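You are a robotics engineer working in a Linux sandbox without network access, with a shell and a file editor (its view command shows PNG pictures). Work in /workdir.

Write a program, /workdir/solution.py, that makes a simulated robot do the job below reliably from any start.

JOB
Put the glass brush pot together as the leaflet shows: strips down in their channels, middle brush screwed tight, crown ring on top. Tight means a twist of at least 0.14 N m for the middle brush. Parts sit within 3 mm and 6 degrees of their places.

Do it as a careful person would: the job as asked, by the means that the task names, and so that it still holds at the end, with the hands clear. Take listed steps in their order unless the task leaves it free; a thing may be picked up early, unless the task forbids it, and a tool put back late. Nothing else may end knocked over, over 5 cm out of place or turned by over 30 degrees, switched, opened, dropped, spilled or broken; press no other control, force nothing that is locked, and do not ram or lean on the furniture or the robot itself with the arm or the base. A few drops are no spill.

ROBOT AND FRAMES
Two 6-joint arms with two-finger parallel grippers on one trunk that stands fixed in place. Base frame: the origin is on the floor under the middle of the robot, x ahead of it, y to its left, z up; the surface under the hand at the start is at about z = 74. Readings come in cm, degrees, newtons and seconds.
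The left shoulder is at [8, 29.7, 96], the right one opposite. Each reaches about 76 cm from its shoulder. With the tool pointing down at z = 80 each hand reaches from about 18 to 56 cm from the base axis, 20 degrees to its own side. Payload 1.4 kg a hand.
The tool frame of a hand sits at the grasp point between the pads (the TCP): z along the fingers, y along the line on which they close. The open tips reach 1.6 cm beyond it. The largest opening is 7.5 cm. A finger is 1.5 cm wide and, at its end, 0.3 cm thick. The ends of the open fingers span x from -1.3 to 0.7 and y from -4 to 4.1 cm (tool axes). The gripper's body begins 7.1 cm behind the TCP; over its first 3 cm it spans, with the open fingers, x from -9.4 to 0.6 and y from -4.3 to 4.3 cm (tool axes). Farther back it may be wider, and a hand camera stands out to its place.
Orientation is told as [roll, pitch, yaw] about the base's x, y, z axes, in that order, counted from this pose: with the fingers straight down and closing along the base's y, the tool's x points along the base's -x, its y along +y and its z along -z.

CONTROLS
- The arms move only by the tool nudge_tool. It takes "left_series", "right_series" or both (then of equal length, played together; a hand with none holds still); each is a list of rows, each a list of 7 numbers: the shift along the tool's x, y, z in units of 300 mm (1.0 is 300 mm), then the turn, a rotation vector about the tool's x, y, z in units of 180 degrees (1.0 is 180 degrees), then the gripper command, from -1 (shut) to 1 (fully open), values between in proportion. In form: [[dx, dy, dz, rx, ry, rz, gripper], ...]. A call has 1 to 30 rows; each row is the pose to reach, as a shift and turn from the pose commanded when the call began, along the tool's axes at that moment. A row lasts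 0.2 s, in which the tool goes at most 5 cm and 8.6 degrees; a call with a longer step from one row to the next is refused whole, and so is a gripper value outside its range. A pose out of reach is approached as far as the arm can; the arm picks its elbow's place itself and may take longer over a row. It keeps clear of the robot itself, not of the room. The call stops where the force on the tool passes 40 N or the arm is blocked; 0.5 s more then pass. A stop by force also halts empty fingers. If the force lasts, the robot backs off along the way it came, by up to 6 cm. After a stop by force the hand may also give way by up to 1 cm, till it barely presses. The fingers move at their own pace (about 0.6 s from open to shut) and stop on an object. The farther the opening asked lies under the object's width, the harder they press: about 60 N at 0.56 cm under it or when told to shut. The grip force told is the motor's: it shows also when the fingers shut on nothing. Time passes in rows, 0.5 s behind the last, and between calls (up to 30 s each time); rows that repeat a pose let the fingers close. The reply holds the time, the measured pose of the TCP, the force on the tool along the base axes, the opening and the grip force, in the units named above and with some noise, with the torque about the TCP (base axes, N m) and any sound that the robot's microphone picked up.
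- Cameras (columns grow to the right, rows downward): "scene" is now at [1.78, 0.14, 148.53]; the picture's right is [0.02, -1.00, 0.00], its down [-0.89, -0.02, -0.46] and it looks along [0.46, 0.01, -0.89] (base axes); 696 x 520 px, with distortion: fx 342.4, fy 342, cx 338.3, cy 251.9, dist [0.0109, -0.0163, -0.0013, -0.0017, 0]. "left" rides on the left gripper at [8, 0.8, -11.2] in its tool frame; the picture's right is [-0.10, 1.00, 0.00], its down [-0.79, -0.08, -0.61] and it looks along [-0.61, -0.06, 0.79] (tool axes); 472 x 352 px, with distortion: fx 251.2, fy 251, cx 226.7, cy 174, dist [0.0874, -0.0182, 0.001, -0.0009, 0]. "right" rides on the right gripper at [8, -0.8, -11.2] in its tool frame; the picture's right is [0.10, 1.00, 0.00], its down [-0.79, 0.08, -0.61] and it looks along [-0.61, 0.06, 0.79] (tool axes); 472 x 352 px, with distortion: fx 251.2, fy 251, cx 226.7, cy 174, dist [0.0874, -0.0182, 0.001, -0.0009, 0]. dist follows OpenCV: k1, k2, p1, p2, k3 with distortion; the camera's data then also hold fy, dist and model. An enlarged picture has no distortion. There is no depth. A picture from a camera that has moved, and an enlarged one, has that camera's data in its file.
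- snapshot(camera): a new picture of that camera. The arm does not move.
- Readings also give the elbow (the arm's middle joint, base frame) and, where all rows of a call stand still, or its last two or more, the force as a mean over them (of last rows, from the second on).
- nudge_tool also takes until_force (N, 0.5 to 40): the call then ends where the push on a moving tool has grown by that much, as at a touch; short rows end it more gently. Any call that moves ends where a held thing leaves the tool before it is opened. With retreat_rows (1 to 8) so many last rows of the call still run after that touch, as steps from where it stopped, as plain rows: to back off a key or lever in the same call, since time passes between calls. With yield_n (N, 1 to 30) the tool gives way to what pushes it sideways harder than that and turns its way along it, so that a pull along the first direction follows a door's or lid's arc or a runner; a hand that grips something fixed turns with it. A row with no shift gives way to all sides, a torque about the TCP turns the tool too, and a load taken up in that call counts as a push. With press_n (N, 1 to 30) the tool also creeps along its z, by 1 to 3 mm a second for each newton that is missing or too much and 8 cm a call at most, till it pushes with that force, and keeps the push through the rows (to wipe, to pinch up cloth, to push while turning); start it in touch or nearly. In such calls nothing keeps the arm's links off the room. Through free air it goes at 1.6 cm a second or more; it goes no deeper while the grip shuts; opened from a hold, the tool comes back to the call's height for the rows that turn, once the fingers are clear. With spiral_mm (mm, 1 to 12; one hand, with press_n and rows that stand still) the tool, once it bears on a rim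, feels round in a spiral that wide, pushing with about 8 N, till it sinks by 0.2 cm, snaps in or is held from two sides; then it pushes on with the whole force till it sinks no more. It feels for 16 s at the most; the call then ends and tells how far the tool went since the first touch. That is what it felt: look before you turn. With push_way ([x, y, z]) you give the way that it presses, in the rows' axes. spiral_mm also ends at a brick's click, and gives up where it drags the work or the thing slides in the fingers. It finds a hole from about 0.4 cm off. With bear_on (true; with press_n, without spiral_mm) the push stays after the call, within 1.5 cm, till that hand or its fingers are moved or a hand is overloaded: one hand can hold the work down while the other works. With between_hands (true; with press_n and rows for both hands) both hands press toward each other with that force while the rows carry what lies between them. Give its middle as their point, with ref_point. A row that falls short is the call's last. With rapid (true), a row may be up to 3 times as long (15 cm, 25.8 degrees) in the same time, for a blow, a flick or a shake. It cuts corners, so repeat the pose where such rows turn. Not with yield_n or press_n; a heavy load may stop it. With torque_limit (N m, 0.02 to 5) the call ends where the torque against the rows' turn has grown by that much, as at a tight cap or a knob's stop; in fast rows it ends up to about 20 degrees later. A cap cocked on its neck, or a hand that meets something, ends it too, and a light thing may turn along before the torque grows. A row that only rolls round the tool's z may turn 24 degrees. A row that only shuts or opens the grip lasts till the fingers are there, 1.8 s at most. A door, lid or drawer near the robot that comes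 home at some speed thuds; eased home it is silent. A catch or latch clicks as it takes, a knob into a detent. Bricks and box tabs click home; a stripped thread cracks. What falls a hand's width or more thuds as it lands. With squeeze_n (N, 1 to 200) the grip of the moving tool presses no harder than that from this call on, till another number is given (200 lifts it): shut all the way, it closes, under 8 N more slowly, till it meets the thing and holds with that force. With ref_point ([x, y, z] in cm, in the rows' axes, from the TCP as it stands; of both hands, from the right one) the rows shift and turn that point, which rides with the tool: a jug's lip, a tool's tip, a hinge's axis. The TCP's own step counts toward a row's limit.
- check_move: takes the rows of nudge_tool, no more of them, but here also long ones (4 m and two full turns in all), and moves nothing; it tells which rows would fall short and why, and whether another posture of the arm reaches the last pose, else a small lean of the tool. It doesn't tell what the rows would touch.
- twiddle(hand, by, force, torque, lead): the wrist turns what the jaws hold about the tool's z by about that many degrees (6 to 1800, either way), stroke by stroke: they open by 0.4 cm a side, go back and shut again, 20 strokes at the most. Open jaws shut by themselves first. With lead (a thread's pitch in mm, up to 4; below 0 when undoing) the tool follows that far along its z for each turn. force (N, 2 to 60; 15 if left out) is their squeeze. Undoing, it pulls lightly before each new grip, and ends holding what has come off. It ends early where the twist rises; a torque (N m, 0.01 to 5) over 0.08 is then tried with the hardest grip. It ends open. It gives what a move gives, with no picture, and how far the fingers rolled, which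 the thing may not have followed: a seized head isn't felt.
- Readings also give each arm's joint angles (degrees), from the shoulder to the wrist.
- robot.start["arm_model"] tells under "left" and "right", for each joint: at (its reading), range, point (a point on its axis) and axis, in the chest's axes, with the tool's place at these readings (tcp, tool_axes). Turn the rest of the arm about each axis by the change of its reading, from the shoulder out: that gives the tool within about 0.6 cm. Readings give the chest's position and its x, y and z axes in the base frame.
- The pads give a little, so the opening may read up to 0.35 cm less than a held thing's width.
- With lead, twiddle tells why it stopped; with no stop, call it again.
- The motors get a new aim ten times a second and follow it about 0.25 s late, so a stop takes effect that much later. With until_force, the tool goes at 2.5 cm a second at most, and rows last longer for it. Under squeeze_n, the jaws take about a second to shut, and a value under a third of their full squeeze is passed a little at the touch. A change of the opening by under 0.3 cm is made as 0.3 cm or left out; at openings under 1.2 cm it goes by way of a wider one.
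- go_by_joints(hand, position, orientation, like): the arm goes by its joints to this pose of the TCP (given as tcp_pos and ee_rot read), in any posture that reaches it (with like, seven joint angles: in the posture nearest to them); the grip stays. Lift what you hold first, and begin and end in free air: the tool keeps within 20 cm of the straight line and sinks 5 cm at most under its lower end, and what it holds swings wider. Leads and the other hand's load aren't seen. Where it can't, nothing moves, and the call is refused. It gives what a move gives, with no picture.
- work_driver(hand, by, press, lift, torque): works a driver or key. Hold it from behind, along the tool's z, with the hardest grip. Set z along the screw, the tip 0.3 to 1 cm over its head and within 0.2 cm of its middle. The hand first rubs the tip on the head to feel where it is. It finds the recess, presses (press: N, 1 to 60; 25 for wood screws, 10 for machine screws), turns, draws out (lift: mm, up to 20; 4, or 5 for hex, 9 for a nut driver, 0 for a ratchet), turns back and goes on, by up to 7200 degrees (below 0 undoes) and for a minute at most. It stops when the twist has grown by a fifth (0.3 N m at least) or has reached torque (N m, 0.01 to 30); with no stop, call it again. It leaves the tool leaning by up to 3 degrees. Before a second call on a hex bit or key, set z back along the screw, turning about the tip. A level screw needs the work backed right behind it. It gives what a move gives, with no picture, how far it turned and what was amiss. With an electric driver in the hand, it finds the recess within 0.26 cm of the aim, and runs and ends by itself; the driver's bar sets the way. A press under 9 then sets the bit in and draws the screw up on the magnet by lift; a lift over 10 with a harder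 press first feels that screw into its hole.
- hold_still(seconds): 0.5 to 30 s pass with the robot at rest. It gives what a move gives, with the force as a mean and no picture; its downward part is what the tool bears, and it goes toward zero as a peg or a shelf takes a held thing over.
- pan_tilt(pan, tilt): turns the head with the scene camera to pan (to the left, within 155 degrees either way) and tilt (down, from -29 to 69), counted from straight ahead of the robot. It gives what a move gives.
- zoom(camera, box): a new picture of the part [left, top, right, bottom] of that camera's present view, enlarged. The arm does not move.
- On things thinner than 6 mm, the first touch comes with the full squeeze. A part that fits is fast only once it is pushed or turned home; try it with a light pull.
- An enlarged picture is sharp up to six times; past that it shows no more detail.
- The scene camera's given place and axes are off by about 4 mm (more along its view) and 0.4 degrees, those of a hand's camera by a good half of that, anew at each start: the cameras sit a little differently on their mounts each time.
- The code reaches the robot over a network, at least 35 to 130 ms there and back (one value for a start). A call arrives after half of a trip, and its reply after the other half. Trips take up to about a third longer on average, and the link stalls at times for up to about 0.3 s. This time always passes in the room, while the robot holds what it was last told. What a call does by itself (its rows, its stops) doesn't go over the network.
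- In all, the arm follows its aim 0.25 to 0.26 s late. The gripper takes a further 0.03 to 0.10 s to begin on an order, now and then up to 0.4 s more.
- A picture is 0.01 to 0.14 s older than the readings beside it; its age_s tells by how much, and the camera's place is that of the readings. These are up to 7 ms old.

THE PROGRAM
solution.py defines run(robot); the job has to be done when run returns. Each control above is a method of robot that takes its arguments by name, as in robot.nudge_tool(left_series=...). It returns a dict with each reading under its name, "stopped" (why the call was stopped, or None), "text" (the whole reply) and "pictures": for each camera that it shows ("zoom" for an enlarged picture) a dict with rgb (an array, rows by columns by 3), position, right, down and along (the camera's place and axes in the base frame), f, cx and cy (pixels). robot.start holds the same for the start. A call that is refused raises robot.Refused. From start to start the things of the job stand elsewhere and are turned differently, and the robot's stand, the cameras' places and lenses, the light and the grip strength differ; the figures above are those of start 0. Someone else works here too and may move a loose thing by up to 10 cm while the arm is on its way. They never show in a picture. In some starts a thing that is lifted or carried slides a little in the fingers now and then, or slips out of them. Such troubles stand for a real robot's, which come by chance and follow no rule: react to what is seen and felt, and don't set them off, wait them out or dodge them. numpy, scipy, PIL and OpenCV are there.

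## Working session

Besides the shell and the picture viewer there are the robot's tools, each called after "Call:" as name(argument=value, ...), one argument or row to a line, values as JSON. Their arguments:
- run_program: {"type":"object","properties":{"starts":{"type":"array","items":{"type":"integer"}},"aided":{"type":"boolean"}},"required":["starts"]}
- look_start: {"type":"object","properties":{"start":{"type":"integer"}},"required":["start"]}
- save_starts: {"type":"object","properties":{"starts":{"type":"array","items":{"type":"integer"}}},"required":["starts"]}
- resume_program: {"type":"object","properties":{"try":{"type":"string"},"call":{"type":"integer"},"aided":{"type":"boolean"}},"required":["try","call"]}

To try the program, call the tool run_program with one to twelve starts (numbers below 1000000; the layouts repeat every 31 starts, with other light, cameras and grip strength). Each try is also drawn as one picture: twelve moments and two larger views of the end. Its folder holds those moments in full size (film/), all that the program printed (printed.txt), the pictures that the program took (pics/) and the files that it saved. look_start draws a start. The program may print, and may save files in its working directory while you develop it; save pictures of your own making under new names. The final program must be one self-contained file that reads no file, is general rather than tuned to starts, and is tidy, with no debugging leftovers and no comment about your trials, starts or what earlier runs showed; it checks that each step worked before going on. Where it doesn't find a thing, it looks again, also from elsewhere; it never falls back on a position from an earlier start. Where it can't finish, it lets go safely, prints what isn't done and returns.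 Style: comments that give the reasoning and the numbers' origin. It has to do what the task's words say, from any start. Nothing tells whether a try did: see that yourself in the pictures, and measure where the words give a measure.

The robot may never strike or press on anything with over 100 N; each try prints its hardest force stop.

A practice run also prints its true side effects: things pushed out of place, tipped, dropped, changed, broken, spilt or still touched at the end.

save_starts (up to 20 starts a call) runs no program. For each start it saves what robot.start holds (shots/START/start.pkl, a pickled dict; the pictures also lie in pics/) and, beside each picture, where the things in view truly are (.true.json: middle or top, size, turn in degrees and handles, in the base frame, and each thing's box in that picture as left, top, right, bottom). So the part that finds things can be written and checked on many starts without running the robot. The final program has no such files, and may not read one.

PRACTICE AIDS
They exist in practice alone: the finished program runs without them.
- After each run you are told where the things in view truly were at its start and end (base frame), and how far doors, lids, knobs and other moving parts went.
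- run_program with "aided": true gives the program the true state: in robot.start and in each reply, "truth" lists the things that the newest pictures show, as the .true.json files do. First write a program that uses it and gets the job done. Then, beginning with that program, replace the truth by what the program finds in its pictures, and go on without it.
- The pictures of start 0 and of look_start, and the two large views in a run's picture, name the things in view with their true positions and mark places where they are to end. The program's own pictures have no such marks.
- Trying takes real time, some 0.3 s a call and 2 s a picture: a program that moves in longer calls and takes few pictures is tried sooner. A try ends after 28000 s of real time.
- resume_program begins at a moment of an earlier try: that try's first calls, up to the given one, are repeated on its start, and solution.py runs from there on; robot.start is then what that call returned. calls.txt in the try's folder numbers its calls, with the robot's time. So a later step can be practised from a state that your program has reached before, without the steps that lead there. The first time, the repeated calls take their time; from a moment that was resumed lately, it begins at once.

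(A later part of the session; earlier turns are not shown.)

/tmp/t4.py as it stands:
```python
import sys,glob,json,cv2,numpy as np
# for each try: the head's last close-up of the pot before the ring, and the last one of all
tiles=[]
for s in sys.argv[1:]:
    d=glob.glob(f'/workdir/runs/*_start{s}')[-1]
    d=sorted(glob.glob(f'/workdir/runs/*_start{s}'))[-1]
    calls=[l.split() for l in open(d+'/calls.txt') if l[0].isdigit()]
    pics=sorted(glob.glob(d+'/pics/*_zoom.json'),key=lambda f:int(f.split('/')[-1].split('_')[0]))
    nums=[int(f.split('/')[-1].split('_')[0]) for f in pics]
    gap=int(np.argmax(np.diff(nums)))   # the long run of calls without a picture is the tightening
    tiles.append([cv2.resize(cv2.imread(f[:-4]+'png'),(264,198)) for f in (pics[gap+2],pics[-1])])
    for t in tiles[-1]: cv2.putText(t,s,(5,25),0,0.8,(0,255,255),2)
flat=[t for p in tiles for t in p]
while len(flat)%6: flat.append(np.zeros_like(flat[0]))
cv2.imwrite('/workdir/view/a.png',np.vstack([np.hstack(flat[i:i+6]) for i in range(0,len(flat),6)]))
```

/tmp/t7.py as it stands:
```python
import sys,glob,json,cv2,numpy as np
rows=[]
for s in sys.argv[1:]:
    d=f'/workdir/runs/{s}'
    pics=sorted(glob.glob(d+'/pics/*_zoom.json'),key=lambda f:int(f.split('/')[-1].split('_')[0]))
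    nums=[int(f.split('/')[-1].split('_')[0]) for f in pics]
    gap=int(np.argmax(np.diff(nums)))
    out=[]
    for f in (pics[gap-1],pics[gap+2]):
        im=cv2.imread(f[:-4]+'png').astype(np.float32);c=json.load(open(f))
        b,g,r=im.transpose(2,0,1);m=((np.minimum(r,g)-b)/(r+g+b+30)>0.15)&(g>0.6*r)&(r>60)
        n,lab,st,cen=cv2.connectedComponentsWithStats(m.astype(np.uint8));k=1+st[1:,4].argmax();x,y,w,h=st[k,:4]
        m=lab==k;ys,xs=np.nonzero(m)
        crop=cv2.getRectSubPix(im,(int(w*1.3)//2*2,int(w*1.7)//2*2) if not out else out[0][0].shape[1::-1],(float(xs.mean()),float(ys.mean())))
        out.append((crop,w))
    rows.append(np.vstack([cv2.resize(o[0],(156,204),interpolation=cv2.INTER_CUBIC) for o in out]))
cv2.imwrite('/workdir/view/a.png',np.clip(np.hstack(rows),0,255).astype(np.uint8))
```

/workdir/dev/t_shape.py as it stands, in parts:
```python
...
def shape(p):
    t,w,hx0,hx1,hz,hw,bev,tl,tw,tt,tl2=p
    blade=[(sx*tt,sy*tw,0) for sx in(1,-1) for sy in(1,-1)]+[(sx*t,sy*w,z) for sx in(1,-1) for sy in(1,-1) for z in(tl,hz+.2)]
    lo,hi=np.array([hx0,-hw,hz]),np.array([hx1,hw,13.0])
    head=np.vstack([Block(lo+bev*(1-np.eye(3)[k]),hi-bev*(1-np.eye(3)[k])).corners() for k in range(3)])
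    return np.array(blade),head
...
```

```bash
cd /workdir && S="476080 791320 256075 662331 55786 918238 162428 118099 380752"; python /tmp/t7.py $(for s in $S; do echo 031_start$s; done) && cp view/a.png view/b.png && python /tmp/t4.py $S && python -c "
import cv2,numpy as np
a=cv2.imread('view/a.png');b=cv2.imread('view/b.png');b=cv2.resize(b,(a.shape[1],int(b.shape[0]*a.shape[1]/b.shape[1])));cv2.imwrite('view/a.png',np.vstack([a,b]))"
cat runs/0{26,30,31}_*/printed.txt | sed 's/[0-9.]\+ cm/N cm/g' | sort | uniq -c | sort -rn
echo tries with setbacks: $(grep -l Setback runs/0{26,30,31}_*/printed.txt | wc -l) of $(ls -d runs/0{26,30,31}_* | wc -l); echo with slips: $(grep -l "slipped out" runs/0{26,30,31}_*/printed.txt | wc -l)
md5sum solution.py runs/0{26,30,31}_*/solution.py | cut -c1-32 | uniq -c; awk 'length>120' solution.py | wc -l; head -32 solution.py
```

```text
     31 The brush pot is put together.
      7 Setback: the strip has slid in the fingers.
      4 Setback: the strip isn't where it was.
      3 Setback: the strip slipped out of the left hand.
      3 Setback: the fingers closed to N cm on something N cm wide.
      2 Setback: the right arm is held back.
      2 Setback: the pot has been moved.
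      2 Setback: the left arm is held back.
      2 Setback: the crown ring isn't where it was.
      1 Setback: the way is out of reach.
      1 Setback: the middle brush missed its place.
      1 Setback: the middle brush met something on its way in.
      1 Setback: the middle brush isn't where the hand should hold it.
      1 Setback: the crown ring slipped out of the right hand.
tries with setbacks: 14 of 31
with slips: 3
     32 7bb8c571e5c1490a80047b2993eff248
0
"""Put the glass brush pot together: six strips, the middle brush, the crown ring.

The arms are soft and their readings are off by degrees, while a strip has half a millimetre
of play in its channel. So everything rests on sight: models of the parts are fitted to the
edges in enlarged pictures, the pot serves as the target on which cameras and arms are
calibrated, and each part is lined up over its place with two cameras at once.

The file builds up from geometry, the arms and vision to the parts' models, the Rig (moving),
the Surveyor (finding), the Planner (choosing grips) and the Job (the leaflet's steps).

Lengths are in cm and angles in degrees, poses are 4 x 4 matrices in the base frame, and a
twist is a small change of a pose along its own axes: three shifts (cm), three turns (rad).
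"""
from functools import cached_property

import cv2
import numpy as np
from scipy.linalg import block_diag
from scipy.optimize import least_squares, linear_sum_assignment
from scipy.sparse.csgraph import dijkstra
from scipy.spatial import ConvexHull
from scipy.spatial.transform import Rotation

X, Y, Z = 0, 1, 2
UP = np.array([0.0, 0.0, 1.0])
TABLE = 74.0  # height of its top, as the task gives it


class Setback(Exception):
    """A step went wrong in a way that a fresh look and another attempt may mend."""
```

View /workdir/view/a.png

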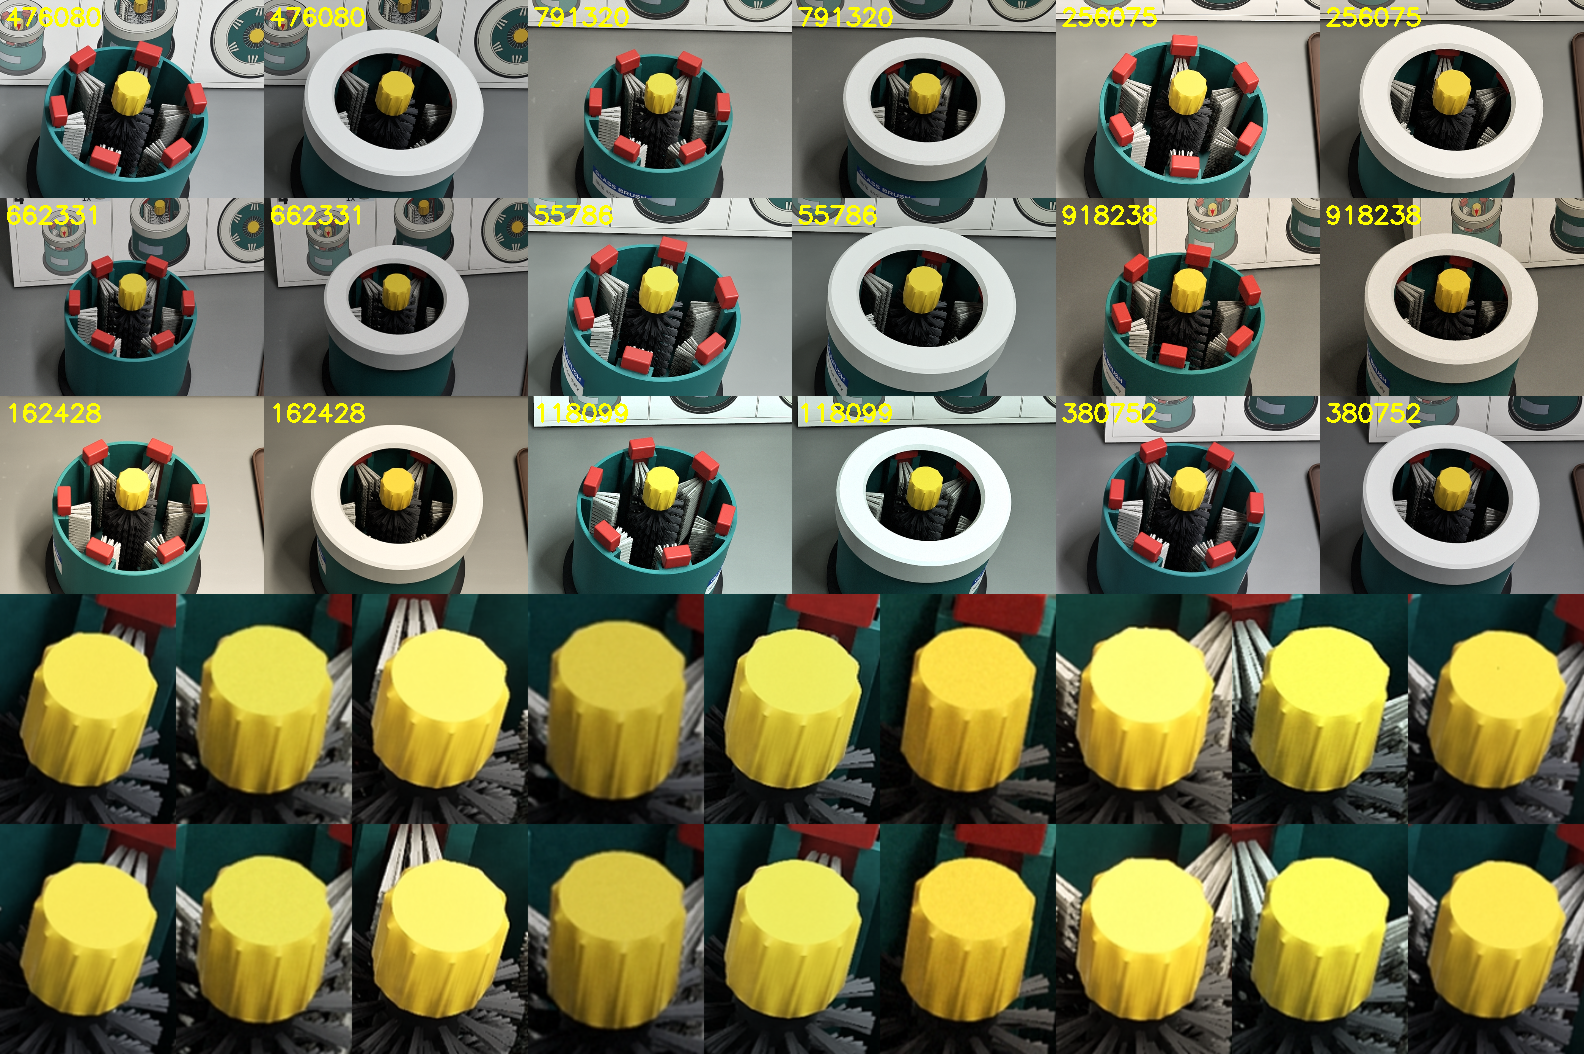

